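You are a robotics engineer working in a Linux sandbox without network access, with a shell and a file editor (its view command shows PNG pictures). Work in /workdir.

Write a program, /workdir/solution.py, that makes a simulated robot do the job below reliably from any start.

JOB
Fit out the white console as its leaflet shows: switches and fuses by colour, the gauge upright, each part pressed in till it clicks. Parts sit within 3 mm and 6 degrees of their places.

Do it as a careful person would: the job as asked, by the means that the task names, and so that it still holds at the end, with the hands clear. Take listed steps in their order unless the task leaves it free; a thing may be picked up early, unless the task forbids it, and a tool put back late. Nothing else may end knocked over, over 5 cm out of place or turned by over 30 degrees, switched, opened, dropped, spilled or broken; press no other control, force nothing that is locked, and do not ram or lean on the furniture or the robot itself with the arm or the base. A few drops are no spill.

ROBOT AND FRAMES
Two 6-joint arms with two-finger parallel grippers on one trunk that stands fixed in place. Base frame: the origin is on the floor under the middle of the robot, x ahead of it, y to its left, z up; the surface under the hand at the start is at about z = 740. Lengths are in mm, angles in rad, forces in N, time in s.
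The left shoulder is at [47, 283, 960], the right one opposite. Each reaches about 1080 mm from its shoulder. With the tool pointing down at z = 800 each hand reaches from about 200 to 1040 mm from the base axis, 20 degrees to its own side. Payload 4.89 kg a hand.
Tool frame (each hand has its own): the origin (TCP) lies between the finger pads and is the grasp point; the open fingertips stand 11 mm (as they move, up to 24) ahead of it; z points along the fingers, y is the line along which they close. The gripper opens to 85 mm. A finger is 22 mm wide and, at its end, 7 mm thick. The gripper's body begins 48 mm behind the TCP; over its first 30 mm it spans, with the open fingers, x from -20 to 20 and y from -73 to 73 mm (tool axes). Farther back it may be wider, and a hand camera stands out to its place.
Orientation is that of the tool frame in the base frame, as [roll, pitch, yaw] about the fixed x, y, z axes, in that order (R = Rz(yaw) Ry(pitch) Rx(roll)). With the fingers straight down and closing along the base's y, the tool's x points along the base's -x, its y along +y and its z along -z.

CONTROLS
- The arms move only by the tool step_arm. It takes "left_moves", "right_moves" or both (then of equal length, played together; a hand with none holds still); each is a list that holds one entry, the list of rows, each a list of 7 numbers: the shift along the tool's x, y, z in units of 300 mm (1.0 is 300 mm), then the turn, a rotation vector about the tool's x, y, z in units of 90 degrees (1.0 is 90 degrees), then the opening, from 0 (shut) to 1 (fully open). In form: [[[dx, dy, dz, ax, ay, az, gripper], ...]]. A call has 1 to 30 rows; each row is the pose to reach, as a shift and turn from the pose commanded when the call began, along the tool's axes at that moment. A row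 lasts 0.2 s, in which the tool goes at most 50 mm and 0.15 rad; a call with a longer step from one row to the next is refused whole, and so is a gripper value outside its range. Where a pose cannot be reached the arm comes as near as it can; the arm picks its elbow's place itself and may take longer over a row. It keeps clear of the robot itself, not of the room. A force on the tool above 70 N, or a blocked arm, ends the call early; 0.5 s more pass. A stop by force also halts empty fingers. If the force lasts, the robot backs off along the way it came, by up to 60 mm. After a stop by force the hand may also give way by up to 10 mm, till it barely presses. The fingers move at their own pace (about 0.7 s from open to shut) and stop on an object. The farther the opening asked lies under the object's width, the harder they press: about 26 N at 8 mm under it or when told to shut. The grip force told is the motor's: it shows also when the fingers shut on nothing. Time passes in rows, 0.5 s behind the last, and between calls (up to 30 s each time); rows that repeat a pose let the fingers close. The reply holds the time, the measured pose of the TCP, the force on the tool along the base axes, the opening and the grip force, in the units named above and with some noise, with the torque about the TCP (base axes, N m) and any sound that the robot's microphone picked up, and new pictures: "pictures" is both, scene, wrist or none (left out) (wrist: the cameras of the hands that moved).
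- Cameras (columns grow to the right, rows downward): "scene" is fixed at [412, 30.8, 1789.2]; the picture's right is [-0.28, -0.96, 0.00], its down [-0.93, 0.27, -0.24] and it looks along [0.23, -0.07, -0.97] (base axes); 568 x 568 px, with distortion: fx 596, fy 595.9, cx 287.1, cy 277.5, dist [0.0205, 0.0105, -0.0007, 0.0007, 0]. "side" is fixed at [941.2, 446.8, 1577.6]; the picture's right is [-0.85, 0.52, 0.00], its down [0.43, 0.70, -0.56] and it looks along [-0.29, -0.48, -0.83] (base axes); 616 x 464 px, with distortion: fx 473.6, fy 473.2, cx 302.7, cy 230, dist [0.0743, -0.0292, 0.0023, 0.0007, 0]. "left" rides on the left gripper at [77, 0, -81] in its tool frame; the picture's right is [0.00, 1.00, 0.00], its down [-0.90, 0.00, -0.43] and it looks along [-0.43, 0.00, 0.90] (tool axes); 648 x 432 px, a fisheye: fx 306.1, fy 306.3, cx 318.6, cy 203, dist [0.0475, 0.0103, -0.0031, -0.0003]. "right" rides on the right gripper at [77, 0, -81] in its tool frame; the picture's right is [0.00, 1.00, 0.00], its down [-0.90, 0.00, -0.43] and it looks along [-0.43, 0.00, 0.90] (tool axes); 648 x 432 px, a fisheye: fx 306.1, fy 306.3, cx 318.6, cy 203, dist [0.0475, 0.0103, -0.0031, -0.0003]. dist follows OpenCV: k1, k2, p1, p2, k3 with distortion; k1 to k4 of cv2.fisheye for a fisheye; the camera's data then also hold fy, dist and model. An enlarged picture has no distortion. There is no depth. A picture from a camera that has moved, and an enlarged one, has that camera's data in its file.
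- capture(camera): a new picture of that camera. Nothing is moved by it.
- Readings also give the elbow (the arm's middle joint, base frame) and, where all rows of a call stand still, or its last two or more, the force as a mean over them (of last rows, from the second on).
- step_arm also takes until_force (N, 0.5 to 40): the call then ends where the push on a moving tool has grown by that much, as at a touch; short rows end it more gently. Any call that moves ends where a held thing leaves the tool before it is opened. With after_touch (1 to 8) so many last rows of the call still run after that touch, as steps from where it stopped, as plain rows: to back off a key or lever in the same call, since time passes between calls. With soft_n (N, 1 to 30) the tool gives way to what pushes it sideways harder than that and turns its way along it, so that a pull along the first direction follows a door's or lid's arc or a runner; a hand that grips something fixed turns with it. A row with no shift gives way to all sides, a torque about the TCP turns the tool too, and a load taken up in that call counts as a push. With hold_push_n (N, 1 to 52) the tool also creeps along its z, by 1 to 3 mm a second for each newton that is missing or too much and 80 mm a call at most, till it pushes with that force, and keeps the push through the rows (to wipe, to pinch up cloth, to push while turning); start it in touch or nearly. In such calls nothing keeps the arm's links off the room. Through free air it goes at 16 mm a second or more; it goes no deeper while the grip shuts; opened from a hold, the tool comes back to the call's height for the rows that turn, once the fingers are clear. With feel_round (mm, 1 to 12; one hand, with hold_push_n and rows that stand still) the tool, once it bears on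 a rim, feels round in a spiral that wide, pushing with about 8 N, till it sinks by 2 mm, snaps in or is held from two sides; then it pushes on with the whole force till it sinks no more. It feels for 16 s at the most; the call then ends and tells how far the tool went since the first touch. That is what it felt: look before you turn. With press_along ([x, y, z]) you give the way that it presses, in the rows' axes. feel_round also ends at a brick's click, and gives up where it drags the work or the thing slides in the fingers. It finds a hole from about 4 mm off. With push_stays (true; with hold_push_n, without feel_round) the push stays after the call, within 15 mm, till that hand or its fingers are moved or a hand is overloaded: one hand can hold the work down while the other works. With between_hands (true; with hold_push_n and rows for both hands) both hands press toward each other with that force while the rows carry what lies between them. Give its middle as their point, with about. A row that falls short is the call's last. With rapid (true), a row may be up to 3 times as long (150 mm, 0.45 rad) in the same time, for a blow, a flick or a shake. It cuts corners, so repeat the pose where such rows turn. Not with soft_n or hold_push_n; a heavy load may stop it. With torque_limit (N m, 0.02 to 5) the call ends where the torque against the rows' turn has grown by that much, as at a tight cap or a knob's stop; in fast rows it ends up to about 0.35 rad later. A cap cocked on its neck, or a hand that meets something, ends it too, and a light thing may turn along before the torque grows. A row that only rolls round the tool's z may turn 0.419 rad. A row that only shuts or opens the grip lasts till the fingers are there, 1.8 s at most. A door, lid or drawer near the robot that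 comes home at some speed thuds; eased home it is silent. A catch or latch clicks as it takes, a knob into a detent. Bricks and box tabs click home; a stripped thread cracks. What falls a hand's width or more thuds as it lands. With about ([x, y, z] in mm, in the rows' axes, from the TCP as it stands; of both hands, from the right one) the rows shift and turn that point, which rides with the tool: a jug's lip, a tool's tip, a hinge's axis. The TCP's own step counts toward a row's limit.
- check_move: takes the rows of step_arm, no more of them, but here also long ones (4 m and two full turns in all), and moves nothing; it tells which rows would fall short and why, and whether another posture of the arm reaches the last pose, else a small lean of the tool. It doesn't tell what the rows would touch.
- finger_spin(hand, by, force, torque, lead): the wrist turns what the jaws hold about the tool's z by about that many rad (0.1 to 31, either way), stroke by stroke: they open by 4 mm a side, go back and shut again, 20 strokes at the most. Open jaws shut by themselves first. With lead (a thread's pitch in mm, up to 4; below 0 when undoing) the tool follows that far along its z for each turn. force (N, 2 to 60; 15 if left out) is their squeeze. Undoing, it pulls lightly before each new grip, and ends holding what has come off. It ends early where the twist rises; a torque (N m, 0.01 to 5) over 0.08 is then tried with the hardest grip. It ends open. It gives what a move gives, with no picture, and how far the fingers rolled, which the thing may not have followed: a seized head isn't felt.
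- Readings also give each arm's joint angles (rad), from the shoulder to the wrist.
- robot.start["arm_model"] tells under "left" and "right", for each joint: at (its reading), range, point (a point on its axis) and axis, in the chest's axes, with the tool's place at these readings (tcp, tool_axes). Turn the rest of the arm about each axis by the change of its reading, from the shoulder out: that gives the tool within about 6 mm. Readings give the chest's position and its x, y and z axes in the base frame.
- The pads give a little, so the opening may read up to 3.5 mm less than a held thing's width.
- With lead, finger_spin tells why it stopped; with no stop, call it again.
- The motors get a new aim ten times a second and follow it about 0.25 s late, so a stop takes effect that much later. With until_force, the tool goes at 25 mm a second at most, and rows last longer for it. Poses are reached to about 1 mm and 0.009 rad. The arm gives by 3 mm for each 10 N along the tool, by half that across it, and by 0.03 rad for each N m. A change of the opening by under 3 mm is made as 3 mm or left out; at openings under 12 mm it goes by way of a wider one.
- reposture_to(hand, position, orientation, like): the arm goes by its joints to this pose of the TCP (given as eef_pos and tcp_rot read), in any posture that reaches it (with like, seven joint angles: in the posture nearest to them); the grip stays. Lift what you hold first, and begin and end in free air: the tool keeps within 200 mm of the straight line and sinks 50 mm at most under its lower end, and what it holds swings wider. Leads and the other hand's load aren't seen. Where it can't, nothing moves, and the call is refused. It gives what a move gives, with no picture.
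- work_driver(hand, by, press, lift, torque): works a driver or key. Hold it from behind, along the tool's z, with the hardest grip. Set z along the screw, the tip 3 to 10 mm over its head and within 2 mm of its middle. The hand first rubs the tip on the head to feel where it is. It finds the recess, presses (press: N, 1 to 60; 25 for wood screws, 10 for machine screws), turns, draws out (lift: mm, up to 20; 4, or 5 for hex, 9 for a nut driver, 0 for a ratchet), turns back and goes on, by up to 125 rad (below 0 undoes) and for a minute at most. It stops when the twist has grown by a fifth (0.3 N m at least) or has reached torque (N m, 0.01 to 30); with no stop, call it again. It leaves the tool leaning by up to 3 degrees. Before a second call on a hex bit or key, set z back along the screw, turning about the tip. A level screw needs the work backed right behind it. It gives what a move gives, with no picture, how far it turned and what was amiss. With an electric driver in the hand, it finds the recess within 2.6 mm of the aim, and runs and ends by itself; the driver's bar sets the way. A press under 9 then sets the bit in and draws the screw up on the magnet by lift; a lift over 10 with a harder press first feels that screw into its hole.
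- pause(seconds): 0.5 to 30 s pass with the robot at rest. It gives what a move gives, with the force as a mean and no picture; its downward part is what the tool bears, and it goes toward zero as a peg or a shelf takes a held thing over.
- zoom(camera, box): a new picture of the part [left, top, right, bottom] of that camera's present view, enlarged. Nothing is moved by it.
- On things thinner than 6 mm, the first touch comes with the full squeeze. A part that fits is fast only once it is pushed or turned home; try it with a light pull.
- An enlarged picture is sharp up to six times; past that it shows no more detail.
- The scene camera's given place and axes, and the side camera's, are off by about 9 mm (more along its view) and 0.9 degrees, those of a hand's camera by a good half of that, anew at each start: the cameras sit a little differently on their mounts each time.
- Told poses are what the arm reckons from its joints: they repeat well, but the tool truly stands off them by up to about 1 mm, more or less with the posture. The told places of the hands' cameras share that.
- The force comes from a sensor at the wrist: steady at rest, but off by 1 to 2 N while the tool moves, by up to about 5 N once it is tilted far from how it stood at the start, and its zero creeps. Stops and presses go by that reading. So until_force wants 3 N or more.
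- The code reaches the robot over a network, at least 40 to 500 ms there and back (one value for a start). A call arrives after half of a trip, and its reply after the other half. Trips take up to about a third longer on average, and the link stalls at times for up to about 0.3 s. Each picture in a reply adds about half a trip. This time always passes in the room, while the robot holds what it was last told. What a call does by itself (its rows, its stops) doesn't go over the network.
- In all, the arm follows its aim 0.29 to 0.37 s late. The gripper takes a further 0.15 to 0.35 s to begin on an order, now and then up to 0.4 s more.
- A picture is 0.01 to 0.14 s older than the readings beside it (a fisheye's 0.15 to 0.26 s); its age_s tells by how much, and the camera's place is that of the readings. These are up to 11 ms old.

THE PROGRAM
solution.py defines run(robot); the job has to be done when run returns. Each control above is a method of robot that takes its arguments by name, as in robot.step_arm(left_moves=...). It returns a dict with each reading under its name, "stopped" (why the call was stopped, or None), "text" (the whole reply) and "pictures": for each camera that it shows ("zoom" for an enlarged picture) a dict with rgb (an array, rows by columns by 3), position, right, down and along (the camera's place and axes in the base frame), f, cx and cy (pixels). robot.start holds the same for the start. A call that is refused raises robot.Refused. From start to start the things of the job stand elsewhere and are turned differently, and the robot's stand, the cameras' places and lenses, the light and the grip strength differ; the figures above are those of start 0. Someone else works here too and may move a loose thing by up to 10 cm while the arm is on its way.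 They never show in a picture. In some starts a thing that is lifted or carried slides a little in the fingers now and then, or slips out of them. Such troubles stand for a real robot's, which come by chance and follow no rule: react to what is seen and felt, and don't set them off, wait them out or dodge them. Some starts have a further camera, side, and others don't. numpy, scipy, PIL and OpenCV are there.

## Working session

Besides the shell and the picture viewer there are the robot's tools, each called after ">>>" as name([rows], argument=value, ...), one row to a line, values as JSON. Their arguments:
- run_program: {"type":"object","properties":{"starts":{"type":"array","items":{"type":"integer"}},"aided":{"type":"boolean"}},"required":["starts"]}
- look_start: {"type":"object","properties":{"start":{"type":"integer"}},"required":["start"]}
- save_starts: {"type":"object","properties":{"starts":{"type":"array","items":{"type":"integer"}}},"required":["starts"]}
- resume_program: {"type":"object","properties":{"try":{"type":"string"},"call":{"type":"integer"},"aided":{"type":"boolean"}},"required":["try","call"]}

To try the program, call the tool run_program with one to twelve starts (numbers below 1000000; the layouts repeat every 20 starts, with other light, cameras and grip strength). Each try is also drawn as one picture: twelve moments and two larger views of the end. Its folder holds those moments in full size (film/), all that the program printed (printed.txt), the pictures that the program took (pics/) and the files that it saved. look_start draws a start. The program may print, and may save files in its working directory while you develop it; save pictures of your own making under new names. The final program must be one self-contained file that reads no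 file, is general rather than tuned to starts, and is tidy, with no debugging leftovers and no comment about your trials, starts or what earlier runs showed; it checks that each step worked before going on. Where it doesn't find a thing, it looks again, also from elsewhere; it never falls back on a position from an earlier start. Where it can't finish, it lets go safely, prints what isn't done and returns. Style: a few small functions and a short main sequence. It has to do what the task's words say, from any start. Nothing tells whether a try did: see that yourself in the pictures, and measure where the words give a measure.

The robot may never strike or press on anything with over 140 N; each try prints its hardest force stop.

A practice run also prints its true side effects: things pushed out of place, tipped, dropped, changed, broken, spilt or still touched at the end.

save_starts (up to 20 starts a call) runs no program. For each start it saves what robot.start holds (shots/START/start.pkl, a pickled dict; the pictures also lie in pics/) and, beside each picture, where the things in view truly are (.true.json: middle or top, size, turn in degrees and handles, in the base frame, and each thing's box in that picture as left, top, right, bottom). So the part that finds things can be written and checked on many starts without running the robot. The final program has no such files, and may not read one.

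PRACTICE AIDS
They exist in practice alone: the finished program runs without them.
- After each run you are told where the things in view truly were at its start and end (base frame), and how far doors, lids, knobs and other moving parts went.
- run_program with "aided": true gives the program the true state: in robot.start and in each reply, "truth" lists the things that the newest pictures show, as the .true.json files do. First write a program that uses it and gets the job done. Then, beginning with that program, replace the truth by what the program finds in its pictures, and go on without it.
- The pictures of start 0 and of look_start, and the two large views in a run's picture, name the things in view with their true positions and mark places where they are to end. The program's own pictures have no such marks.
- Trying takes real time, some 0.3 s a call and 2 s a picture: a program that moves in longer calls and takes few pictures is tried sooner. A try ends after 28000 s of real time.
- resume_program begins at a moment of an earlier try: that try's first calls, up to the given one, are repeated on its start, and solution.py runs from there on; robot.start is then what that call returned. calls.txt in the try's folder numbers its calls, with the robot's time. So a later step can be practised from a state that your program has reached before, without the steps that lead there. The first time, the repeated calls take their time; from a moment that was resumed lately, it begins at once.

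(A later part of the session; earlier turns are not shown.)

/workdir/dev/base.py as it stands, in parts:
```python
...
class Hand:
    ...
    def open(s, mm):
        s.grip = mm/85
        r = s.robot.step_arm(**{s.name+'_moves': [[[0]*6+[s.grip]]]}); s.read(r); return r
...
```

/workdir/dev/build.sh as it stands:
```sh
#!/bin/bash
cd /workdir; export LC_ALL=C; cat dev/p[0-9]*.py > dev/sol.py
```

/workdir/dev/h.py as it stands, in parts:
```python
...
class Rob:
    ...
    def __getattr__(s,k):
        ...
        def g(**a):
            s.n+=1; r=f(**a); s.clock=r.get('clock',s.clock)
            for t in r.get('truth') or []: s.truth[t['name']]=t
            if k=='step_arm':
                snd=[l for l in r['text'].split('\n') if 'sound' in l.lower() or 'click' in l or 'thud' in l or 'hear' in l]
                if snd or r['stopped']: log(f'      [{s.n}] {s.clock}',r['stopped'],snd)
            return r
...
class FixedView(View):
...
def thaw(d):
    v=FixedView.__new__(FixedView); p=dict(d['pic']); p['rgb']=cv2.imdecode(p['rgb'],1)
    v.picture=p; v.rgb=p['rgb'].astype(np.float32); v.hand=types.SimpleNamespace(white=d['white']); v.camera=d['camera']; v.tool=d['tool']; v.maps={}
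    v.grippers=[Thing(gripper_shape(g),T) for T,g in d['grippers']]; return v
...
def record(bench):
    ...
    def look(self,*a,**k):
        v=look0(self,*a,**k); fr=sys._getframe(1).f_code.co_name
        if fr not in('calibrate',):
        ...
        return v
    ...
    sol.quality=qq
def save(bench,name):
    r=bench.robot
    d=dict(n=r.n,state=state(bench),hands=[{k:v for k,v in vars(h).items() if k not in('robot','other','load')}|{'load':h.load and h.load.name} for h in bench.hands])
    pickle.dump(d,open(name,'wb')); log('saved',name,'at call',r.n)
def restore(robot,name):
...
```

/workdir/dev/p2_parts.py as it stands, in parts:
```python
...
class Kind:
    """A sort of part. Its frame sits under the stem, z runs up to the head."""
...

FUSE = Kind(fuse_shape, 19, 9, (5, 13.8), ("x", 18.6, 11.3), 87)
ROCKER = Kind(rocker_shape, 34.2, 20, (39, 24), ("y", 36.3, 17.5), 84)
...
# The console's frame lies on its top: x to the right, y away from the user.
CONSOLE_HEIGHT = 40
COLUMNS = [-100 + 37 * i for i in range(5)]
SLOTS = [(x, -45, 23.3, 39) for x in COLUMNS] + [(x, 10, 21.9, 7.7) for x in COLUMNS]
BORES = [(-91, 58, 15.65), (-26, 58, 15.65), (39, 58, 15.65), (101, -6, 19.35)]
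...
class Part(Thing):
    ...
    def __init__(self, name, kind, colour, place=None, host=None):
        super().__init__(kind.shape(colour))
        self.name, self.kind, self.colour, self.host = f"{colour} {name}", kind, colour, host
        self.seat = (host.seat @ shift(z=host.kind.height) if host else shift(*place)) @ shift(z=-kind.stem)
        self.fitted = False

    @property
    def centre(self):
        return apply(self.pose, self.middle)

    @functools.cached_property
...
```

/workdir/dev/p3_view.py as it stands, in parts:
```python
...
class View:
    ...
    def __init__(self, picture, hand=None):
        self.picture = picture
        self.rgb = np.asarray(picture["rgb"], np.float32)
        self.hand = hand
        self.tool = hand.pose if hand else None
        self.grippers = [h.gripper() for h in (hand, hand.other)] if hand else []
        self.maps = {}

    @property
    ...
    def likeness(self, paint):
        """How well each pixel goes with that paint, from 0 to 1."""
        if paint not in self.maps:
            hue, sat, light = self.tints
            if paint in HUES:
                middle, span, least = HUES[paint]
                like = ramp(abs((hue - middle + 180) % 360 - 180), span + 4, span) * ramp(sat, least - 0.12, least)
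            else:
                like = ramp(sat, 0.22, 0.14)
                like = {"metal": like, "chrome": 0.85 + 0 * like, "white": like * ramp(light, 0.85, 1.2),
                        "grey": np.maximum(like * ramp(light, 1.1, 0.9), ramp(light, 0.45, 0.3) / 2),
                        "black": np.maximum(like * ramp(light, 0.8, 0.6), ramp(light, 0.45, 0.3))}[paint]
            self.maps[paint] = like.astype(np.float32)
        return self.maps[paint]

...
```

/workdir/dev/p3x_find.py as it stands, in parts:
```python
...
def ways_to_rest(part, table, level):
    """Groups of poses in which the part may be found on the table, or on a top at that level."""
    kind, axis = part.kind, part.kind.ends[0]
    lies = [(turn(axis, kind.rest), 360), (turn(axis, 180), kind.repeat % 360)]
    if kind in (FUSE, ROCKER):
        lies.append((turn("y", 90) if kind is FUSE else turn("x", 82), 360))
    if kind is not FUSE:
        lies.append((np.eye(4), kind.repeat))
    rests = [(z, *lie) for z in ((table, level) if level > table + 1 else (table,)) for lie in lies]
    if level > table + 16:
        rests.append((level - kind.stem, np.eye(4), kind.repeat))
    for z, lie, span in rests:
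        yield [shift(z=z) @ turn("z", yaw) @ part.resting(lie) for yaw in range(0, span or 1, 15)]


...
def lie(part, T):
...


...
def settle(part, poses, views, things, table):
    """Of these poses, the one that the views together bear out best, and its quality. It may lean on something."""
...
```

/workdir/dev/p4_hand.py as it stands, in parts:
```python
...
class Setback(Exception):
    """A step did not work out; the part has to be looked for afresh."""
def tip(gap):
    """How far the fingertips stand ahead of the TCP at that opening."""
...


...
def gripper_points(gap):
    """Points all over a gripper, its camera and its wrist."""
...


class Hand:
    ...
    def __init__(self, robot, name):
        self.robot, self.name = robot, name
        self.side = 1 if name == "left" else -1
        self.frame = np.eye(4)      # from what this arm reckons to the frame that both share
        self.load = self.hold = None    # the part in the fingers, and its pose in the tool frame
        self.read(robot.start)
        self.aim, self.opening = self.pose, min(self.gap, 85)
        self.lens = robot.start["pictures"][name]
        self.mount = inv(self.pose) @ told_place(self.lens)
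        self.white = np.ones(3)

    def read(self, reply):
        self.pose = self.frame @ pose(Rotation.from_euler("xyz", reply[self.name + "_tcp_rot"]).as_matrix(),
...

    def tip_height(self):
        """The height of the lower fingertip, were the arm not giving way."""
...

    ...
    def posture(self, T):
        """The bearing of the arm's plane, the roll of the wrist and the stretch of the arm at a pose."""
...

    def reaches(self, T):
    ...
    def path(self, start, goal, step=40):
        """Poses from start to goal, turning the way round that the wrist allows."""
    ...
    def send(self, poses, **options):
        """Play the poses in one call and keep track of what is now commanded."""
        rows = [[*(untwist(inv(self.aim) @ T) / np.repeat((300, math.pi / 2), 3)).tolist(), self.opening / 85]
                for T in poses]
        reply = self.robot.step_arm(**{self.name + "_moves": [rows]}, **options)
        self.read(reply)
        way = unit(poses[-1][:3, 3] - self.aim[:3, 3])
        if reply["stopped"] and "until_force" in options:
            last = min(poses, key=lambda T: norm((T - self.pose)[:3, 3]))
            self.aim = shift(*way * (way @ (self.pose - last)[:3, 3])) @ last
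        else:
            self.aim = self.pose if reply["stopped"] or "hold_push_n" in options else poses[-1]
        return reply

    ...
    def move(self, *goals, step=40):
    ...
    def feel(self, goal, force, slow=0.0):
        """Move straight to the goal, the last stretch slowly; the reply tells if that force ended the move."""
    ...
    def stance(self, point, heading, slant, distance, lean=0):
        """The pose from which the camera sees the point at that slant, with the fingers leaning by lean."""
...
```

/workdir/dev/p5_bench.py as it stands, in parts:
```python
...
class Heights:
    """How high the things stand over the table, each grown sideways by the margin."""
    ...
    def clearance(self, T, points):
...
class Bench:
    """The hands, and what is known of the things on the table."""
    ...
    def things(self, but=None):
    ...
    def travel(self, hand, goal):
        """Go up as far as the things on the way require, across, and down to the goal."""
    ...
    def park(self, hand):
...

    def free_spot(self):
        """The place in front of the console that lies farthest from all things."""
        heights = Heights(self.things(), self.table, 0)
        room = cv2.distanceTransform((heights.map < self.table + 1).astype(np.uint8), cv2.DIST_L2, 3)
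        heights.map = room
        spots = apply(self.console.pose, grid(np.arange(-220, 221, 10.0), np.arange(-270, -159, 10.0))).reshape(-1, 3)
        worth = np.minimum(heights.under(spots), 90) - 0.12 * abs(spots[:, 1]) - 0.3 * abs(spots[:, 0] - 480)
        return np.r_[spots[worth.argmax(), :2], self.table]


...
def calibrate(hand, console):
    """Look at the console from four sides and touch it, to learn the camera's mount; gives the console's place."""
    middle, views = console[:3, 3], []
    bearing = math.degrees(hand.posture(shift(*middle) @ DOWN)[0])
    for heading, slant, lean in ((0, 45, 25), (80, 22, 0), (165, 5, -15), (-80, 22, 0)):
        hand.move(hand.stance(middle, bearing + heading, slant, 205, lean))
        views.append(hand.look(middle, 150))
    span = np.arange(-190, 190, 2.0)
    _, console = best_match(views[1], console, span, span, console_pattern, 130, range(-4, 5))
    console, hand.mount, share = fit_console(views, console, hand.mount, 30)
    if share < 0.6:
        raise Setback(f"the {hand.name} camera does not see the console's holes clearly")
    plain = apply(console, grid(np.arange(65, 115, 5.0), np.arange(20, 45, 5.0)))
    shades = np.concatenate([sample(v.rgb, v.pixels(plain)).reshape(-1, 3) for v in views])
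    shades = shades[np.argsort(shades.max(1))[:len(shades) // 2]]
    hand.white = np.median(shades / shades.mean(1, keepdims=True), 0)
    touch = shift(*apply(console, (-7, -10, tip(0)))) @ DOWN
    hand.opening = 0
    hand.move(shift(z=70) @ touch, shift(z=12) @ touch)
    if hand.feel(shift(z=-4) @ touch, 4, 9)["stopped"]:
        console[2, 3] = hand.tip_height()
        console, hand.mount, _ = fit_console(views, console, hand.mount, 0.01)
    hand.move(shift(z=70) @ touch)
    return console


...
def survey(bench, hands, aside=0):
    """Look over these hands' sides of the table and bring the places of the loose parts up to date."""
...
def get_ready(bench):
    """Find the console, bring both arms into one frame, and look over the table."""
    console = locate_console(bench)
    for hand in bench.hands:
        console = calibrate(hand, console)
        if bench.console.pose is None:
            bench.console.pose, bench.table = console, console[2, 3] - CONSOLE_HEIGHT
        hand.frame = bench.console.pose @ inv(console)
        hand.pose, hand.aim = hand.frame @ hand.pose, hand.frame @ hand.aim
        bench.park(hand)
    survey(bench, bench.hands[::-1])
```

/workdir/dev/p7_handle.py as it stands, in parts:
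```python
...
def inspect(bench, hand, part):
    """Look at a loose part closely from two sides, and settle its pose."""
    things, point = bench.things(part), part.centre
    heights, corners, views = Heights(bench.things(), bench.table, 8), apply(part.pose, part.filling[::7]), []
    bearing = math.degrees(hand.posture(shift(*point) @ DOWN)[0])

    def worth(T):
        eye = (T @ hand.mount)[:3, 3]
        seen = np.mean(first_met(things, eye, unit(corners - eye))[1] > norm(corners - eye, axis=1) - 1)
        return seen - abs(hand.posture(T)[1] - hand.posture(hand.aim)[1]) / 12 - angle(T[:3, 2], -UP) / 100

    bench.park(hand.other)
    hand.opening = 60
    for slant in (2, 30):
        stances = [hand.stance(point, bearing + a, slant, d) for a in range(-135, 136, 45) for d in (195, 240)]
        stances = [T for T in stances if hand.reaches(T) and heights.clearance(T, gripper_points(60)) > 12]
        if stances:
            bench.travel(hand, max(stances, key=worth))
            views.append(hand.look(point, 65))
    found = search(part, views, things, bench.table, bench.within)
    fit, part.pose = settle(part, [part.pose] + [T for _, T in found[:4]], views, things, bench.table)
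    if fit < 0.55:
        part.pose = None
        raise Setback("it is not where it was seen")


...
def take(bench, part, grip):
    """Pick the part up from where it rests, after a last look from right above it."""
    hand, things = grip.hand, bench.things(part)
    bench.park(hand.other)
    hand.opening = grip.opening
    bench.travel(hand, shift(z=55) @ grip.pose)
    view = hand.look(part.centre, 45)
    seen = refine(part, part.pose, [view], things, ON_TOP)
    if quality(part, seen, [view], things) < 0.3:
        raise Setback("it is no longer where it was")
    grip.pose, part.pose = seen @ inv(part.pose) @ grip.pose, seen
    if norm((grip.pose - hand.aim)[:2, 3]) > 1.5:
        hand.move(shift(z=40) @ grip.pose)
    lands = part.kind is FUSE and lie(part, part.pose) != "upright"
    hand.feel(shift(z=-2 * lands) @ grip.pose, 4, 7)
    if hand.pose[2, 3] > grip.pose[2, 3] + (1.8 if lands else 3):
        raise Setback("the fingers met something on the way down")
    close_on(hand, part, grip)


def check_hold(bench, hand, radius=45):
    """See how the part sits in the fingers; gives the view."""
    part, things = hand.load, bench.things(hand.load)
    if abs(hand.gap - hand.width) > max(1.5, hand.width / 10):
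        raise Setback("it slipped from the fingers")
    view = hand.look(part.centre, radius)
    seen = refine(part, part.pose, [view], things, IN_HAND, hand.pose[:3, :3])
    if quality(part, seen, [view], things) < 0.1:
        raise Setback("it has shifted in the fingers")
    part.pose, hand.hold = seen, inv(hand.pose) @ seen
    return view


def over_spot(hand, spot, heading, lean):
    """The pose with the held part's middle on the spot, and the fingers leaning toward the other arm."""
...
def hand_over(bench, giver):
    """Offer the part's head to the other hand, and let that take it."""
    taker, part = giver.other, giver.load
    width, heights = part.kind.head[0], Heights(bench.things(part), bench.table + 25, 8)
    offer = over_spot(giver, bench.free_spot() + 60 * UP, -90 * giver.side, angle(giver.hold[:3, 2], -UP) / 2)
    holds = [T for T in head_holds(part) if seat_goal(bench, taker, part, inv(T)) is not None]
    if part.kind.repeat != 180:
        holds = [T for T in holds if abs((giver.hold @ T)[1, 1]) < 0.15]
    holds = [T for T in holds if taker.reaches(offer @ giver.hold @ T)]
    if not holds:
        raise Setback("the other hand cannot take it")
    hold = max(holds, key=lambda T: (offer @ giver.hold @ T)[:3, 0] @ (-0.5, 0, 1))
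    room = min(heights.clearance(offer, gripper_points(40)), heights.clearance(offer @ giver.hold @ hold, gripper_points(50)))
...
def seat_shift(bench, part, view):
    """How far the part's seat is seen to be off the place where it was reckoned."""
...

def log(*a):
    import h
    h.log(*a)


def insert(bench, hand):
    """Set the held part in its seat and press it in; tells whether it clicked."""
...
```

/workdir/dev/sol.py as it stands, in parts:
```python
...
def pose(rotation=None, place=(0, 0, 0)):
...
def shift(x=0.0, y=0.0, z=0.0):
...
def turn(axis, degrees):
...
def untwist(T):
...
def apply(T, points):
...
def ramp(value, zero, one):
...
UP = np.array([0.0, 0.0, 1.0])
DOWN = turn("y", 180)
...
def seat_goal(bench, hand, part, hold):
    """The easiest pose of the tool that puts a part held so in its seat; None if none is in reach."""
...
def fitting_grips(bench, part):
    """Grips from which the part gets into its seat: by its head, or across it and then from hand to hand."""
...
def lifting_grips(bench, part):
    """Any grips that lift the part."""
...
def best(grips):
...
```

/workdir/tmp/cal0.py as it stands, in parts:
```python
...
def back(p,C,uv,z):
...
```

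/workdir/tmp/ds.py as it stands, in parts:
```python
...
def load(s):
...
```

View /workdir/tmp/m.png

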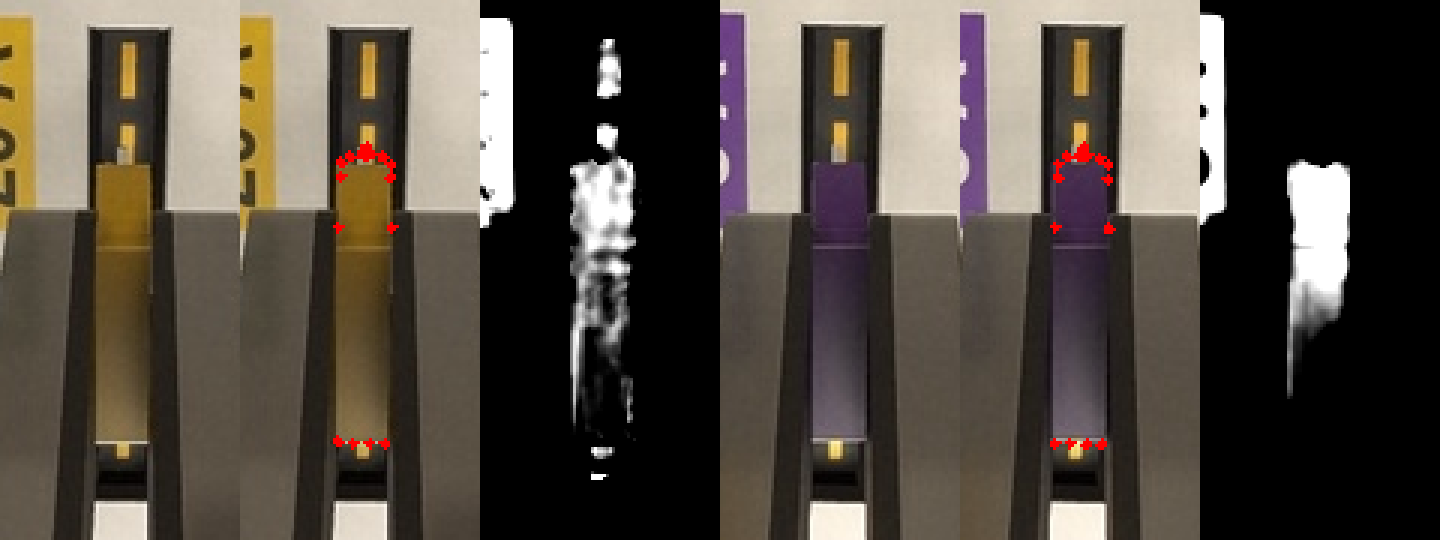

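```bash
cd /workdir
python - <<'E'
import re
def sub(f,a,b,n=1):
    s=open(f).read(); assert a in s,(f,a); open(f,'w').write(s.replace(a,b,n))
sub('dev/p2_parts.py','Kind(fuse_shape, 19, 9,','Kind(fuse_shape, 19, 11.7,')
sub('dev/p2_parts.py','CONSOLE_HEIGHT = 40\n','CONSOLE_HEIGHT = 40\nRACK_DEPTH = 8\n')
sub('dev/p3x_find.py','rests.append((level - kind.stem, np.eye(4), kind.repeat))','rests.append((level - (RACK_DEPTH if kind is FUSE else kind.stem), np.eye(4), kind.repeat))')
sub('dev/p3_view.py',"""                like = ramp(abs((hue - middle + 180) % 360 - 180), span + 4, span) * ramp(sat, least - 0.12, least)
""","""                like = ramp(abs((hue - middle + 180) % 360 - 180), span + 4, span)
                like *= ramp(sat * np.clip(light, 1, 1.4) / self.vividness, least - 0.12, least)
""")
sub('dev/p3_view.py',"        self.maps = {}\n","        self.vividness = 1.0        # how much of their saturation the colours are taken to keep\n        self.maps = {}\n")
sub('dev/h.py',"v.maps={}","v.maps={}; v.vividness=1.0")
sub('dev/p5_bench.py',"""    for heading, slant, lean in ((0, 45, 25), (80, 22, 0), (165, 5, -15), (-80, 22, 0)):
        hand.move(hand.stance(middle, bearing + heading, slant, 205, lean))
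""","""    for heading, slant, lean, aside in ((0, 45, 25, 70), (80, 22, 0, -70), (165, 5, -15, -70), (-80, 22, 0, 70)):
        spot = middle + aside * turn("z", bearing + heading)[:3, 1]
        hand.move(hand.stance(spot, bearing + heading, slant, 205, lean))
""")
sub('dev/p5_bench.py',"hand.frame = bench.console.pose @ inv(console)","hand.frame = shift(*(bench.console.pose - console)[:3, 3])")
sub('dev/p5_bench.py',"""        if bench.console.pose is None:""","""        log(hand.name, untwist(console), untwist(hand.mount) * (1, 1, 1, 100, 100, 100))
        if bench.console.pose is None:""")
sub('dev/p4_hand.py',"""        self.read(reply)
        way =""","""        self.read(reply)
        self.snapped |= any(line.startswith("heard") and "snap" in line for line in reply["text"].splitlines())
        way =""")
sub('dev/p4_hand.py',"        self.white = np.ones(3)\n","        self.white = np.ones(3)\n        self.snapped = False\n")
s=open('dev/p7_handle.py').read()
s=s[:s.index("def log(*a):")]
s=s.replace("    view = hand.look(part.centre, radius)\n","    view = hand.look(part.centre, radius)\n    view.vividness = 0.4\n")
s=s.replace("things) < 0.1:","things) < 0.4:").replace("things) < 0.3:","things) < 0.45:")
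s+='''def press(hand, goal, stem):
    """Feel for the seat and press the held part in; tells whether it went into the hole."""
    hand.snapped = False
    hand.move(shift(z=stem + 4) @ goal)
    hand.feel(shift(z=-3) @ goal, 5, stem + 7)
    log("   first stop", (hand.pose - goal)[:3, 3], hand.force)
    for on_rim in (hand.pose[2, 3] > goal[2, 3] + stem - 2, True):
        if on_rim:
            reply = hand.send([hand.aim] * 3, hold_push_n=12, feel_round=4)
            log("   round", (hand.pose - goal)[:3, 3], reply["text"][-300:])
        hand.feel(shift(z=goal[2, 3] - hand.aim[2, 3] - 13) @ hand.aim, 33, 20)
        log("   press", (hand.pose - goal)[:3, 3], hand.force)
        if hand.snapped:
            break
    return hand.snapped or hand.pose[2, 3] < goal[2, 3] + stem / 3


def press_home(bench, hand, part):
    """Push on the head of a part that stands in its seat; tells whether it is home."""
    top = apply(part.pose, (0, 0, part.kind.height))
    goal = shift(*top + tip(0) * UP - hand.aim[:3, 3]) @ hand.aim
    hand.opening = 0
    hand.move(shift(z=45) @ goal, shift(z=part.kind.stem + 3) @ goal)
    hand.feel(shift(z=-15) @ goal, 35, 30)
    home = hand.snapped or hand.tip_height() < top[2] + 0.7
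    log("   top press", hand.tip_height() - top[2], hand.snapped)
    hand.move(shift(z=45) @ goal)
    return home


def insert(bench, hand):
    """Set the held part in its seat, press it in till it clicks, and let go."""
    part, stem = hand.load, hand.load.kind.stem
    bench.travel(hand, shift(z=stem + 14) @ seat_goal(bench, hand, part, hand.hold))
    view = check_hold(bench, hand, 70)
    goal = seat_goal(bench, hand, part, hand.hold)
    if goal is None:
        raise Setback("it has turned in the fingers")
    goal = seat_shift(bench, part, view) @ goal
    if not press(hand, goal, stem):
        raise Setback("it does not go into its seat")
    part.pose, hand.load = goal @ hand.hold, None
    hand.grip(max(hand.gap + 9, 13))
    hand.move(shift(z=45) @ goal)
    if not (hand.snapped or press_home(bench, hand, part)):
        raise Setback("it does not click")
    part.fitted = True


def put_down(bench, hand):
    """Lay the held part on a free spot, tipped onto its side if it is upside down or on end."""
    part, heights = hand.load, Heights(bench.things(hand.load), bench.table - 20, 6)
    stands = lie(part, DOWN @ hand.hold)
    ways = [(heading, 0) for heading in range(0, 360, 30)] if stands != "upset" else [(-90 * hand.side, 62)]
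    points = np.concatenate([gripper_points(round(hand.gap)), apply(hand.hold, part.points)])
    poses = [over_spot(hand, spot, *way) for spot in bench.free_spots(3) for way in ways]
    poses = [shift(z=bench.table - apply(T, points)[:, 2].min()) @ T for T in poses]
    goal = max(poses, key=lambda T: min(heights.clearance(T, gripper_points(round(hand.gap) + 8)), 5) + 20 * hand.reaches(T)
               - abs(hand.posture(T)[1]) + 4 * min((T @ hand.hold)[0, 2] + 0.2, 0))
    bench.travel(hand, shift(z=30) @ goal)
    hand.feel(shift(z=-5) @ goal, 4, 16)
    part.pose, hand.load = hand.pose @ hand.hold, None
    hand.grip(hand.gap + 9)
    hand.move(shift(z=15) @ hand.aim @ shift(z=-45))
'''
open('dev/p7_handle.py','w').write(s)
sub('dev/p7_handle.py',"bench.free_spot() + 60","bench.free_spots(1)[0] + 60")
sub('dev/p5_bench.py','''    def free_spot(self):
        """The place in front of the console that lies farthest from all things."""
        heights = Heights(self.things(), self.table, 0)
''','''    def free_spots(self, count):
        """The places in front of the console that lie farthest from all things."""
        heights = Heights([t for t in self.things() if all(t is not h.load for h in self.hands)], self.table, 0)
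''')
sub('dev/p5_bench.py','''        return np.r_[spots[worth.argmax(), :2], self.table]
''','''        chosen = []
        for _ in range(count):
            chosen.append(np.r_[spots[worth.argmax(), :2], self.table])
            worth[norm((spots - chosen[-1])[:, :2], axis=1) < 50] = -np.inf
        return chosen
''')
open('dev/p8_main.py','w').write('''

# ---------------------------------------------------------------- the job

TRIES = 7


def nearer_hands(bench, point):
    return sorted(bench.hands, key=lambda hand: -hand.side * point[1])


def look_for(bench, part, point):
    """Look for a part, first on the side of the point, then all over and from other places."""
    near, far = nearer_hands(bench, point)
    for hand, aside in ((near, 0), (far, 0), (near, 90), (far, -90), (near, -90), (far, 90)):
        survey(bench, [hand], aside)
        if part.pose is not None:
            return
    raise Setback("it is nowhere to be seen")


def relocate(bench, part):
    """Bring a part to a free spot; if the fingers have no room at it, do so with its neighbour instead."""
    others = [p for p in bench.parts if p.pose is not None and not p.fitted and norm(p.centre - part.centre) < 75]
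    for other in sorted(others, key=lambda p: norm(p.centre - part.centre)):
        if other is not part and lifting_grips(bench, other):
            inspect(bench, best(lifting_grips(bench, other)).hand, other)
        grip = best(lifting_grips(bench, other))
        if grip:
            log("   relocate", other.name, lie(other, other.pose), grip.hand.name, grip.width, grip.worth)
            take(bench, other, grip)
            put_down(bench, grip.hand)
            return
    raise Setback("the fingers have no room round it")


def fit(bench, part):
    """One go at a part: fit it, or else bring it to where it can be taken."""
    if part.pose is None:
        look_for(bench, part, part.last_seen)
    grip = best(fitting_grips(bench, part))
    inspect(bench, grip.hand if grip else nearer_hands(bench, part.centre)[0], part)
    grip = best(fitting_grips(bench, part))
    if grip is None:
        return relocate(bench, part)
    upright = lie(part, part.pose) == "upright"
    take(bench, part, grip)
    insert(bench, grip.hand if upright else hand_over(bench, grip.hand))


def recover(bench):
    """After a setback: lay down what is still held, and draw both hands back."""
    for hand in sorted(bench.hands, key=lambda h: h.load is not None):
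        try:
            hand.aim = hand.pose
            if hand.load and hand.gap > 0.5:
                put_down(bench, hand)
            elif hand.pose[2, 3] < 950:
                if hand.load:
                    hand.load.lose()
                hand.load = None
                hand.grip(max(hand.opening, hand.gap + 8))
                hand.move(hand.aim @ shift(z=-45))
            bench.park(hand)
        except (Setback, bench.robot.Refused) as setback:
            print(f"{hand.name} hand: {setback}")


def work_through(bench, step):
    """Fit the parts of one step; a part that gives trouble waits behind the others."""
    for _ in range(TRIES):
        for part in step:
            if not part.fitted and (part.host is None or part.host.fitted):
                try:
                    fit(bench, part)
                except (Setback, bench.robot.Refused) as setback:
                    print(f"{part.name}: {setback}")
                    recover(bench)


def run(robot):
    bench = Bench(robot)
    try:
        get_ready(bench)
        for step in bench.steps:
            work_through(bench, step)
    except (Setback, robot.Refused) as setback:
        print(setback)
    recover(bench)
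    missing = [part.name for part in bench.parts if not part.fitted]
    print("Not done: " + ", ".join(missing) if missing else "All parts are fitted.")
''')
open('dev/p9_log.py','w').write('''

def log(*a):
    import h
    h.log(*a)
''')
sub('dev/p2_parts.py',"""        self.fitted = False
""","""        self.fitted = False
        self.last_seen = np.zeros(3)

    def lose(self):
        self.last_seen, self.pose = self.centre, None
""")
sub('dev/p7_handle.py',"""    fit, part.pose = settle(part, [part.pose] + [T for _, T in found[:4]], views, things, bench.table)
    if fit < 0.55:
        part.pose = None
        raise Setback("it is not where it was seen")
""","""    match, seen = settle(part, [part.pose] + [T for _, T in found[:4]], views, things, bench.table)
    log("   inspect", round(match, 2), len(views))
    if match < 0.55:
        part.lose()
        raise Setback("it is not where it was seen")
    part.pose = seen
""")
sub('dev/p7_handle.py',"""        raise Setback("it is no longer where it was")""","""        part.lose()
        raise Setback("it is no longer where it was")""")
E
cat > dev/t2.py <<'E'
import sys; sys.path.insert(0,'/workdir/dev')
import h
from h import *
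def run(robot):
    robot=Rob(robot); t0=time.time()
    g0,f0,i0=sol.get_ready,sol.fit,sol.insert
    def get_ready(b): g0(b); save(b,'ready.pkl'); record(b); log('missing',[p.name for p in b.parts if p.pose is None])
    def fit(b,p):
        save(b,f'c{robot.n}.pkl',0); log(f'[{robot.n}] t={robot.clock} {p.name}',p.pose is not None and (lie(p,p.pose),p.centre))
        try: f0(b,p)
        except Setback as e: log('   SETBACK',robot.n,e); raise
        except Exception: log(traceback.format_exc()); raise
    sol.get_ready,sol.fit=get_ready,fit
    sol.run(robot); print(round(time.time()-t0))
E
python - <<'E'
s=open('/workdir/dev/h.py').read()
s=s.replace("def save(bench,name):","def save(bench,name,say=1):").replace("log('saved',name,'at call',r.n)","say and log('saved',name,'at call',r.n)")
s=s.replace("if snd or r['stopped']: log(f'      [{s.n}] {s.clock}',r['stopped'],snd)","if snd or r['stopped'] and 'as much as was asked' not in r['stopped']: log(f'      [{s.n}] {s.clock}','' if 'as much as was asked' in str(r['stopped']) else r['stopped'],snd)")
open('/workdir/dev/h.py','w').write(s)
E
dev/build.sh; cp dev/t2.py solution.py; cat tmp/f2.py; cat tmp/f4.py
```

```text
exec(open('tmp/ob.py').read().split("if __name__")[0])
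import time
def rack_pattern(x,y): return ~((abs((x+20)%40-20)<10.5)&(abs(y)<3)),(abs(x)<98)&(abs(y)<8)
def corner_pattern(x,y): return (x>0)&(y>0),(abs(y)<20)&(x>-30)
def fixtures(d):
    K=d['H']['left'].console; v=d['survey']
    a,R=best_match(v[0],K@shift(z=-20),np.arange(-560,-60,1.5),np.arange(-150,330,1.5),rack_pattern,102,range(-30,31,2))
    b,L=best_match(v[1],K@shift(z=-40),np.arange(-450,150,2.),np.arange(-20,400,2.),corner_pattern,150,range(-8,9,2))
    return [Thing(console_shape(),K),Thing(rack_shape(),R),Thing(leaflet_shape(),L@shift(210))],(a,b,untwist(inv(K)@R)[[0,1,5]],untwist(inv(K)@L)[[0,1,5]])
if __name__=='__main__':
  for s in map(int,sys.argv[1:]):
    d=load(s);t0=time.time();F,info=fixtures(d);print(s,info,time.time()-t0)
    P=sum(leaflet_steps(),[]);table=F[0].pose[2,3]-40
    order=sorted(P,key=lambda p:(p.kind is FUSE,p.colour in('white','grey','black'),p.colour=='black',-p.radius))
    things=list(F)
    K=F[0].pose
    def allowed(p):
        x,y,_=apply(inv(K),p); return -440<x<500 and abs(y)<340
    out=[]
    for p in order:
        t0=time.time();t=d['T'][tname(p)];c=np.array(t['centre'])
        G=search(p,d['survey'],things,table,allowed);t1=time.time()
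        fq,fT=max([g for g in G if norm(apply(g[1],p.middle)-c)>20],key=lambda g:g[0],default=(0,np.eye(4)))
        q,T=G[0] if G else (0,np.eye(4))
        e=apply(T,p.middle)-c
        if q<.7 or fq>q-.25 or norm(e)>4 or abs(angle(T[:3,2],UP)-t['tilt'])>5: print(f"   {p.name:20s} {q:.2f} false {fq:.2f} {apply(inv(K)@fT,p.middle).round()} err {e} tilt {angle(T[:3,2],UP):.0f}/{t['tilt']} {t1-t0:.1f}s")
        if G:p.pose=T;things.append(p)
    for p in order:
        t0=time.time();t=d['T'][tname(p)];c=np.array(t['centre'])
        V=[v for v in d['close'] if v.name==tname(p)];oth=[x for x in things if x is not p];table=V[0].hand.console[2,3]-40
        G=search(p,V,oth,table,allowed);q,T=settle(p,[g[1] for g in G[:4]],V,oth,table)
        if T is None: print('   CLOSE',p.name,'none');continue
        e=apply(T,p.middle)-c
        if q<.75 or norm(e)>2 or abs(angle(T[:3,2],UP)-t['tilt'])>3 or p.kind is FUSE and t['tilt']!=87: print(f"   CLOSE {p.name:20s} {q:.2f} err {e} tilt {angle(T[:3,2],UP):.0f}/{t['tilt']} roll {90-angle(T[:3,0],UP):.0f} {time.time()-t0:.1f}s")
exec(open('tmp/f2.py').read().split("if __name__=='__main__':\n  for s")[0])
P={tname(p):p for p in sum(leaflet_steps(),[])}
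for s in map(int,sys.argv[1:]):
    d=load(s);R={'left':[],'right':[]}
    for n,p in P.items():
        t=d['T'][n];V=[v for v in d['close'] if v.name==n]
        if p.kind is FUSE and t['tilt']!=87: continue
        c=np.array(t['centre']);best=max(((quality(p,T:=refine(p,T0,V[:1],[],ON_TOP),V[:1],[]),T) for T0 in truth_poses(t)),key=lambda x:x[0])[1]
        row=[]
        for v in V:
            T=refine(p,best,[v],[],ON_TOP);row+=[*(apply(T,p.middle)-c)[:2],quality(p,T,[v],[])]
        T=refine(p,best,V,[],ANY_WAY);row+=[*(apply(T,p.middle)-c),angle(T[2,:3],best[2,:3]),quality(p,T,V,[])]
        R[V[0].hand.name].append(row)
    for h,r in R.items():
        r=np.array(r);print(s,h[0],'K',d['H'][h].console[:3,3],'mean',r.mean(0),'\n       sd',r.std(0),'minq',r[:,[2,5,10]].min(0))
```

```bash
cd /workdir; time (OMP_NUM_THREADS=1 python tmp/f2.py 21 23 25 26 27 29 > tmp/o1.txt 2>&1 & OMP_NUM_THREADS=1 python tmp/f2.py 31 32 34 35 37 38 > tmp/o2.txt 2>&1; wait); cat tmp/o1.txt tmp/o2.txt | cut -c1-130
```

```text
21 (0.8592269420623779, 0.8779678344726562, array([-270.5,   82.5,    0. ]), array([-158.  ,  166.  ,    0.03])) 0.583214044570922
   yellow fuse          0.92 false 0.69 [-223.  197.  -38.] err [-0.12  0.54 -0.27] tilt 87/87 1.0s
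   green fuse           0.93 false 0.00 [ -22. -630. -770.] err [ 0.39 -0.59 -3.27] tilt 87/76 0.8s
   CLOSE green fuse           0.92 err [ 0.61 -0.04 -0.26] tilt 77/76 roll -12 1.6s
23 (0.7030044794082642, 0.8934794664382935, array([-317.  ,   72.  ,   -0.07]), array([-194.,  204.,    0.])) 0.5818281173706055
   yellow fuse          0.78 false 0.00 [ 138. -628. -771.] err [-0.49  2.5  -4.64] tilt 87/106 0.6s
   CLOSE blue fuse            0.95 err [ 0.54  0.89 -0.02] tilt 0/0 roll 0 1.9s
   CLOSE yellow fuse          0.91 err [0.15 0.54 0.8 ] tilt 104/106 roll -14 2.1s
25 (0.8434454798698425, 0.8920295238494873, array([-270.5,   81. ,   -0. ]), array([-148.  ,  178.  ,   -0.03])) 0.878993988037109
   green fuse           0.91 false 0.00 [  32. -729. -770.] err [-0.    1.28 -4.62] tilt 87/93 0.5s
   CLOSE green fuse           0.92 err [-0.07  1.31 -0.91] tilt 95/93 roll 18 1.5s
26 (0.8396315574645996, 0.9141127467155457, array([-324.5 ,   49.5 ,   -0.03]), array([-220.,  196.,   -0.])) 0.5701577663421631
27 (0.8448950052261353, 0.8663265109062195, array([-270.5,   84. ,    0. ]), array([-62.  , 200.  ,  -0.03])) 0.5723905563354492
   yellow fuse          0.85 false 0.62 [-118.  238.  -38.] err [1.26 1.2  0.91] tilt 87/87 0.9s
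29 (0.7870619893074036, 0.9295395612716675, array([-272.,   81.,    0.]), array([-208.,  204.,    0.])) 0.5047919750213623
   red rocker           0.63 false 0.00 [ 136. -629. -762.] err [-0.03 -0.35 -0.27] tilt 0/0 0.7s
   red fuse             0.68 false 0.00 [ 136. -629. -770.] err [ 1.49  0.84 -2.22] tilt 87/73 0.2s
   CLOSE red fuse             0.92 err [ 0.78 -0.18 -0.79] tilt 72/73 roll -10 2.3s
   CLOSE blue fuse            0.96 err [ 0.09  0.51 -0.75] tilt 0/0 roll 0 1.8s
31 (0.8712415099143982, 0.9169548749923706, array([-273.5,   79.5,   -0. ]), array([-230.  ,  186.  ,    0.03])) 0.657035350799560
   CLOSE red fuse             0.96 err [ 0.63 -1.86  0.61] tilt 87/87 roll 0 2.3s
32 (0.8588570952415466, 0.8983354568481445, array([-272. ,   82.5,   -0. ]), array([-226.,  184.,   -0.])) 0.5573711395263672
   blue fuse            0.60 false 0.00 [ -18. -679. -771.] err [1.29 1.71 0.87] tilt 180/180 0.6s
   CLOSE blue fuse            0.82 err [0.69 0.67 0.87] tilt 180/180 roll -0 1.3s
34 (0.6272975206375122, 0.9117795825004578, array([-282.5 ,   63.  ,    0.03]), array([-210.  ,  208.  ,   -0.07])) 0.566667318344
   red fuse             0.88 false 0.29 [ -1. -38.   2.] err [-0.2   0.56 -2.47] tilt 87/106 1.9s
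   CLOSE red fuse             0.92 err [ 0.33 -0.07  1.21] tilt 109/106 roll 1 1.4s
   CLOSE blue fuse            0.95 err [-0.07 -0.28 -0.28] tilt 0/0 roll -0 2.3s
   CLOSE yellow fuse          0.93 err [ 0.37  0.11 -0.3 ] tilt 0/0 roll -0 1.9s
35 (0.8223583102226257, 0.8788232803344727, array([-272. ,   79.5,   -0. ]), array([-208.,  204.,   -0.])) 0.6256022453308105
   white gauge          0.82 false 0.59 [ 99. 160. -24.] err [ 0.08 -1.15  0.64] tilt 0/0 6.1s
37 (0.7858535051345825, 0.8792571425437927, array([-293.  ,   91.5 ,   -0.07]), array([-170.,  176.,    0.])) 0.5375716686248779
   yellow fuse          0.90 false 0.00 [ -15. -678. -771.] err [-0.8   0.24 -3.12] tilt 87/104 1.0s
   CLOSE red fuse             0.96 err [ 0.42 -0.84 -0.72] tilt 0/0 roll 0 1.7s
   CLOSE yellow fuse          0.94 err [-0.37 -0.68 -0.87] tilt 101/104 roll 0 0.9s
38 (0.7817174792289734, 0.8899051547050476, array([-272.,   81.,   -0.]), array([-64., 154.,  -0.])) 0.5474748611450195
   purple fuse          0.54 false 0.00 [ -15. -729. -771.] err [-1.04 -0.3   0.89] tilt 90/180 0.5s
   yellow fuse          0.91 false 0.58 [-163.  184.  -31.] err [-0.8   1.21 -2.45] tilt 87/107 0.9s
   CLOSE red fuse             0.92 err [0.17 0.17 0.05] tilt 0/0 roll 0 1.8s
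   CLOSE purple fuse          0.73 err [-0.01 -0.22  0.89] tilt 180/180 roll 0 1.9s
   CLOSE yellow fuse          0.92 err [ 0.48 -0.24 -0.68] tilt 99/107 roll -4 1.0s
real	5m7.551s
user	10m1.881s
sys	0m3.444s
```

>>> run_program(starts=[20], aided=true)

```text
start 20: the program ran to its end; ended at 1168 s after 511 calls; force stops 0; side effects: none; picture: runs/011_start20/film.png
truly, at the start (base frame, mm): green rocker switch middle [745.0, 123.0, 757.0], turned -64.0 degrees; white rocker switch middle [553.0, 119.0, 752.0], turned -56.0 degrees; red rocker switch middle [704.0, 188.0, 757.0], turned -77.0 degrees; blue rocker switch middle [630.0, 218.0, 757.0], turned -99.0 degrees; yellow rocker switch middle [700.0, 278.0, 752.0], turned 160.0 degrees; red fuse middle [900.0, 235.0, 742.0], turned 70.0 degrees; purple fuse middle [887.0, 88.0, 742.0], turned 180.0 degrees; blue fuse middle [789.0, 216.0, 748.0], turned 76.0 degrees; yellow fuse middle [761.0, 292.0, 742.0], turned -159.0 degrees; green fuse middle [854.0, 198.0, 742.0], turned -97.0 degrees; volt gauge middle [870.0, -290.0, 755.0], turned 113.0 degrees; black power outlet middle [575.0, -270.0, 756.0], turned 51.0 degrees; blue dust cap middle [588.0, -170.0, 750.0], turned -175.0 degrees; orange horn button middle [558.0, -19.0, 757.0], turned 128.0 degrees; grey battery switch middle [794.0, -454.0, 763.0], turned 57.0 degrees; red battery key middle [594.0, -433.0, 748.0], turned -50.0 degrees
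truly, at the end (base frame, mm): green rocker switch middle [685.0, 34.0, 777.0], turned -90.0 degrees; white rocker switch middle [685.0, -3.0, 777.0], turned -90.0 degrees; red rocker switch middle [685.0, -40.0, 777.0], turned -90.0 degrees; blue rocker switch middle [685.0, -77.0, 777.0], turned 90.0 degrees; yellow rocker switch middle [685.0, -114.0, 777.0], turned -90.0 degrees; red fuse middle [740.0, 34.0, 779.0], turned 90.0 degrees; purple fuse middle [740.0, -3.0, 779.0], turned 90.0 degrees; blue fuse middle [740.0, -40.0, 779.0], turned 90.0 degrees; yellow fuse middle [459.0, -47.0, 742.0], turned 119.0 degrees; green fuse middle [740.0, -114.0, 779.0], turned 90.0 degrees; volt gauge middle [788.0, 25.0, 776.0], turned -89.0 degrees; black power outlet middle [788.0, -40.0, 776.0], turned 66.0 degrees; blue dust cap middle [788.0, -40.0, 794.0], turned -176.0 degrees; orange horn button middle [788.0, -105.0, 778.0], turned 114.0 degrees; grey battery switch middle [724.0, -167.0, 782.0], turned 87.0 degrees; red battery key middle [724.0, -167.0, 810.0], turned 90.0 degrees
yellow fuse: it has shifted in the fingers
yellow fuse: it has shifted in the fingers
yellow fuse: it has shifted in the fingers
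yellow fuse: it has shifted in the fingers
yellow fuse: it has shifted in the fingers
yellow fuse: it has shifted in the fingers
Not done: yellow fuse
586
```

```bash
cd /workdir; cut -c1-150 runs/011*/log.txt | awk '/yellow fuse \(/{n++} !(n>2 && !f) {print} /green rocker \(/{f=1}' | head -170
```

```text
left [729.71 -66.18 780.5   -0.    -0.    -1.57] [ 75.94   6.73 -86.91 -34.58 -35.07 152.95]
right [729.2  -66.06 780.4   -0.    -0.    -1.57] [ 74.11   0.67 -72.27 -33.98 -35.36 153.17]
saved ready.pkl at call 45
missing []
[45] t=96.3 red fuse ('lying', array([900.6 , 234.35, 742.65]))
   inspect 0.94 2
   [51] q take red fuse 0.98 [ 0.24 -0.03  0.58  0.    0.    0.  ]
   [55] q check_hold red fuse 0.95 [ 0.09 -0.25 -0.15  0.01 -0.   -0.  ]
   [60] q hand_over red fuse 0.98 [ 0.43 -0.18 -0.24  0.01  0.    0.01]
   [68] q check_hold red fuse 0.84 [-0.11 -0.   -0.1  -0.    0.    0.  ]
   first stop [-0.33  0.92  9.65] [0.1 0.2 2.8]
      [71] 169.6 None ['heard: snap']
   press [ 0.57  0.32 -0.25] [-4.4 -3.4 24.1]
[73] t=173.3 purple fuse ('lying', array([888.94,  86.96, 742.65]))
   inspect 0.97 2
   [81] q take purple fuse 0.91 [-0.02  0.   -0.08  0.   -0.   -0.  ]
   [86] q check_hold purple fuse 0.89 [ 0.11 -0.23  0.34  0.02 -0.   -0.  ]
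   [91] q hand_over purple fuse 0.98 [-0.26  0.27  0.45  0.    0.   -0.  ]
   [99] q check_hold purple fuse 0.8 [-0.32  0.   -0.11  0.   -0.   -0.  ]
   first stop [ 0.02  0.2  10.16] [0.  1.4 2.1]
      [102] 247.7 stopped in row 3 (right hand): it sank and bears again, or is held from two sides; the commanded pose is now the measured one ['hear
   round [-0.48  0.    0.96] ight tool went since the first touch: [-0.4, -0.2, -8.3]
chest position: [-0.0, 0.1, 959.9]
chest axes: [[1.0, 0.0, 0.0001], [0.0, 1.0, 0.0], [-0.0001, 0.0, 1.0]]
heard: snap
stopped in row 3 (right hand): it sank and bears again, or is held from two sides; the commanded pose is now the measured one
   press [ 0.32  0.2  -0.14] [-4.5 -3.5 24.5]
[105] t=254.5 blue fuse ('lying', array([789.48, 215.93, 748.35]))
   inspect 0.97 2
   [113] q take blue fuse 0.97 [ 0.33 -0.01  0.15  0.   -0.   -0.  ]
   [118] q check_hold blue fuse 0.93 [ 0.08 -0.16  0.02  0.01 -0.   -0.  ]
   [124] q hand_over blue fuse 0.98 [-0.09  0.57 -0.39 -0.    0.01  0.01]
   [132] q check_hold blue fuse 0.88 [-0.01 -0.   -0.08 -0.    0.    0.  ]
   first stop [-0.4   0.47  9.26] [-0.2  0.5  2.3]
      [135] 316.9 None ['heard: snap']
   press [ 0.8   0.57 -0.14] [-4.3 -1.7 25.5]
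[137] t=320.6 yellow fuse ('lying', array([762.59, 291.1 , 742.65]))
   inspect 0.98 2
   relocate yellow fuse lying left 19.00000001225811 11.581229867118699
   [145] q take yellow fuse 0.99 [ 0.19  0.02 -0.29  0.    0.    0.  ]
[152] t=354.9 green fuse ('lying', array([855.51, 197.65, 742.65]))
   inspect 0.96 2
   relocate green fuse lying left 19.000000830620174 11.412993284812874
   [158] q take green fuse 0.97 [-0.14 -0.01  0.11 -0.    0.    0.  ]
[165] t=384.9 yellow fuse ('lying', array([479.01, -96.05, 742.55]))
   inspect 0.74 2
   [173] q take yellow fuse 0.88 [-0.03  0.01 -0.26  0.   -0.   -0.  ]
   [177] q check_hold yellow fuse 0.13 [ 0.02  0.04  0.17  0.01 -0.   -0.  ]
   SETBACK 177 it has shifted in the fingers
[182] t=425.5 green fuse ('lying', array([ 480.41, -207.06,  742.75]))
   inspect 0.59 2
   [188] q take green fuse 0.64 [ 0.51  0.02 -0.47  0.    0.    0.  ]
   [192] q check_hold green fuse 0.4 [ 0.03 -0.07  0.6   0.04 -0.   -0.  ]
   [197] q hand_over green fuse 0.97 [-0.5  -0.34 -0.16 -0.01 -0.    0.  ]
   [205] q check_hold green fuse 0.82 [ 0.35  0.01 -0.09 -0.    0.01  0.  ]
   first stop [0.41 0.01 9.12] [-0.2 -0.5  1.8]
      [208] 476.8 None ['heard: snap']
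   press [ 0.71 -0.19 -0.18] [-5.3  0.6 23.7]
   inspect 0.96 2
   [295] q take green rocker 0.95 [-0.16 -0.07 -0.    0.    0.   -0.  ]
   [299] q check_hold green rocker 0.95 [ 0.56 -0.06  0.22 -0.    0.03 -0.  ]
   first stop [0.19 0.23 1.71] [ 0.4 -0.7  1.5]
      [302] 697.5 None ['heard: snap']
   press [0.09 0.63 0.21] [-6.5  2.9 27.4]
[304] t=700.5 white rocker ('lying', array([553.94, 118.85, 752.42]))
   inspect 0.97 2
   [311] q take white rocker 0.94 [-0.01  0.29 -0.13  0.    0.   -0.  ]
   [316] q check_hold white rocker 0.94 [ 0.21  0.03 -0.01 -0.    0.01  0.  ]
   [321] q hand_over white rocker 0.87 [ 0.72  0.07  0.6   0.    0.01 -0.  ]
   [329] q check_hold white rocker 0.66 [ 0.03  0.03 -0.1  -0.    0.01 -0.  ]
   first stop [0.06 0.26 1.81] [0.5 1.1 2.3]
      [332] 770.6 None ['heard: snap']
   press [0.06 0.26 0.21] [-6.6 -3.1 29.5]
[334] t=773.8 red rocker ('upright', array([705.56, 187.64, 757.6 ]))
   inspect 0.91 2
   [342] q take red rocker 0.94 [ 0.17  0.   -0.    0.    0.   -0.  ]
   [346] q check_hold red rocker 0.97 [-0.15 -0.07  0.27  0.    0.03 -0.  ]
   first stop [ 0.31 -0.24  1.86] [ 0.4 -1.   1.2]
      [349] 806.7 None ['heard: snap']
   press [0.11 0.26 0.26] [-6.4  3.9 28.6]
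[351] t=810.1 blue rocker ('upright', array([630.32, 218.57, 757.6 ]))
   inspect 0.97 2
   [359] q take blue rocker 0.97 [ 0.27  0.27 -0.   -0.    0.    0.01]
   [364] q check_hold blue rocker 0.97 [-0.6   0.06  0.39 -0.   -0.04  0.  ]
   first stop [0.07 0.21 1.87] [ 0.4 -1.1  1.5]
      [367] 846.6 None ['heard: snap']
   press [-0.23  0.31  0.57] [-5.3  4.  27.8]
[369] t=850.3 yellow rocker ('lying', array([701.21, 278.52, 752.42]))
   inspect 0.92 2
   [375] q take yellow rocker 0.89 [-0.01  0.04 -0.12  0.    0.   -0.  ]
   [379] q check_hold yellow rocker 0.97 [-0.09  0.04 -0.43 -0.    0.02  0.  ]
   [385] q hand_over yellow rocker 0.98 [ 0.52  0.11 -0.15  0.   -0.   -0.  ]
   [393] q check_hold yellow rocker 0.8 [ 0.38  0.04 -0.1  -0.    0.02  0.  ]
   first stop [0.32 0.43 1.14] [0.8 0.5 1.7]
      [396] 912.1 None ['heard: snap']
   press [ 0.42  0.43 -0.16] [-6.5 -2.2 28.8]
[398] t=915.7 white gauge ('upright', array([ 870.51, -289.92,  756.1 ]))
   inspect 0.88 2
   [404] q take white gauge 0.82 [ 0.01 -0.64  0.   -0.    0.   -0.  ]
   [409] q check_hold white gauge 0.65 [ 0.03  0.11  0.09 -0.01  0.01  0.  ]
   first stop [ 0.7   0.17 17.46] [-0.2  0.6  0.4]
      [412] 951.8 None ['heard: snap']
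   press [0.4  0.17 0.16] [-6.2 -2.7 24.1]
[414] t=955.5 black outlet ('upright', array([ 575.62, -269.93,  756.55]))
   inspect 0.91 2
   [420] q take black outlet 0.71 [ 0.11 -0.05 -0.    0.   -0.   -0.  ]
   [424] q check_hold black outlet 0.94 [-0.2   0.06 -0.07 -0.    0.01  0.  ]
   first stop [ 0.26 -0.01  1.51] [0.2 0.4 0.8]
      [427] 987.9 None ['heard: snap']
   press [ 0.46 -0.01 -0.59] [-4.8 -1.6 24.3]
[429] t=991.6 orange horn button ('upright', array([558.59, -19.41, 758.  ]))
   inspect 0.93 2
   [435] q take orange horn button 0.87 [-0.08 -0.28  0.   -0.   -0.    0.03]
   [439] q check_hold orange horn button 0.96 [-0.35 -0.1   0.22  0.01 -0.02  0.  ]
   first stop [-0.21  0.01  1.63] [-0.7  0.2  2.3]
      [442] 1018.3 None ['heard: snap']
   press [-0.21 -0.09  0.03] [-6.9 -1.6 26.3]
[444] t=1022.0 grey battery switch ('upright', array([ 794.52, -454.83,  764.05]))
   inspect 0.89 2
   [450] q take grey battery switch 0.89 [ 0.07 -0.04  0.   -0.   -0.   -0.01]
   [454] q check_hold grey battery switch 0.87 [-0.67  0.22  0.17  0.    0.01 -0.  ]
   first stop [0.45 0.24 1.45] [ 0.  -0.1  1.7]
      [457] 1049.3 None ['heard: snap']
   press [ 0.35  0.24 -0.25] [-7.2 -1.5 27.6]
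[459] t=1053.0 red key ('lying', array([ 595.02, -433.04,  748.91]))
   inspect 0.98 2
   [465] q take red key 0.97 [-0.33  0.08  0.24  0.    0.   -0.  ]
   [471] q check_hold red key 0.96 [ 0.06 -0.09 -0.05  0.   -0.01  0.  ]
   [477] q hand_over red key 0.95 [-0.34 -0.43 -0.3  -0.02 -0.01 -0.  ]
   [485] q check_hold red key 0.93 [ 0.95 -0.02 -0.16 -0.    0.   -0.  ]
   first stop [0.05 0.09 9.62] [ 1.  -0.1  0.2]
      [488] 1116.4 None ['heard: snap']
   press [0.15 0.59 0.12] [-5.3  7.1 23.1]
[490] t=1120.5 blue cap ('upright', array([ 588.55, -170.42,  750.25]))
   inspect 0.99 2
   [498] q take blue cap 0.98 [ 0.33 -0.06  0.    0.    0.    0.01]
   [502] q check_hold blue cap 0.98 [-0.37 -0.04 -0.12  0.   -0.   -0.  ]
   first stop [-0.07  0.22  1.56] [-0.7  0.2  2.1]
      [505] 1155.6 None ['heard: snap']
   press [-0.37  0.32  0.56] [-7.1 -2.3 25.4]
```

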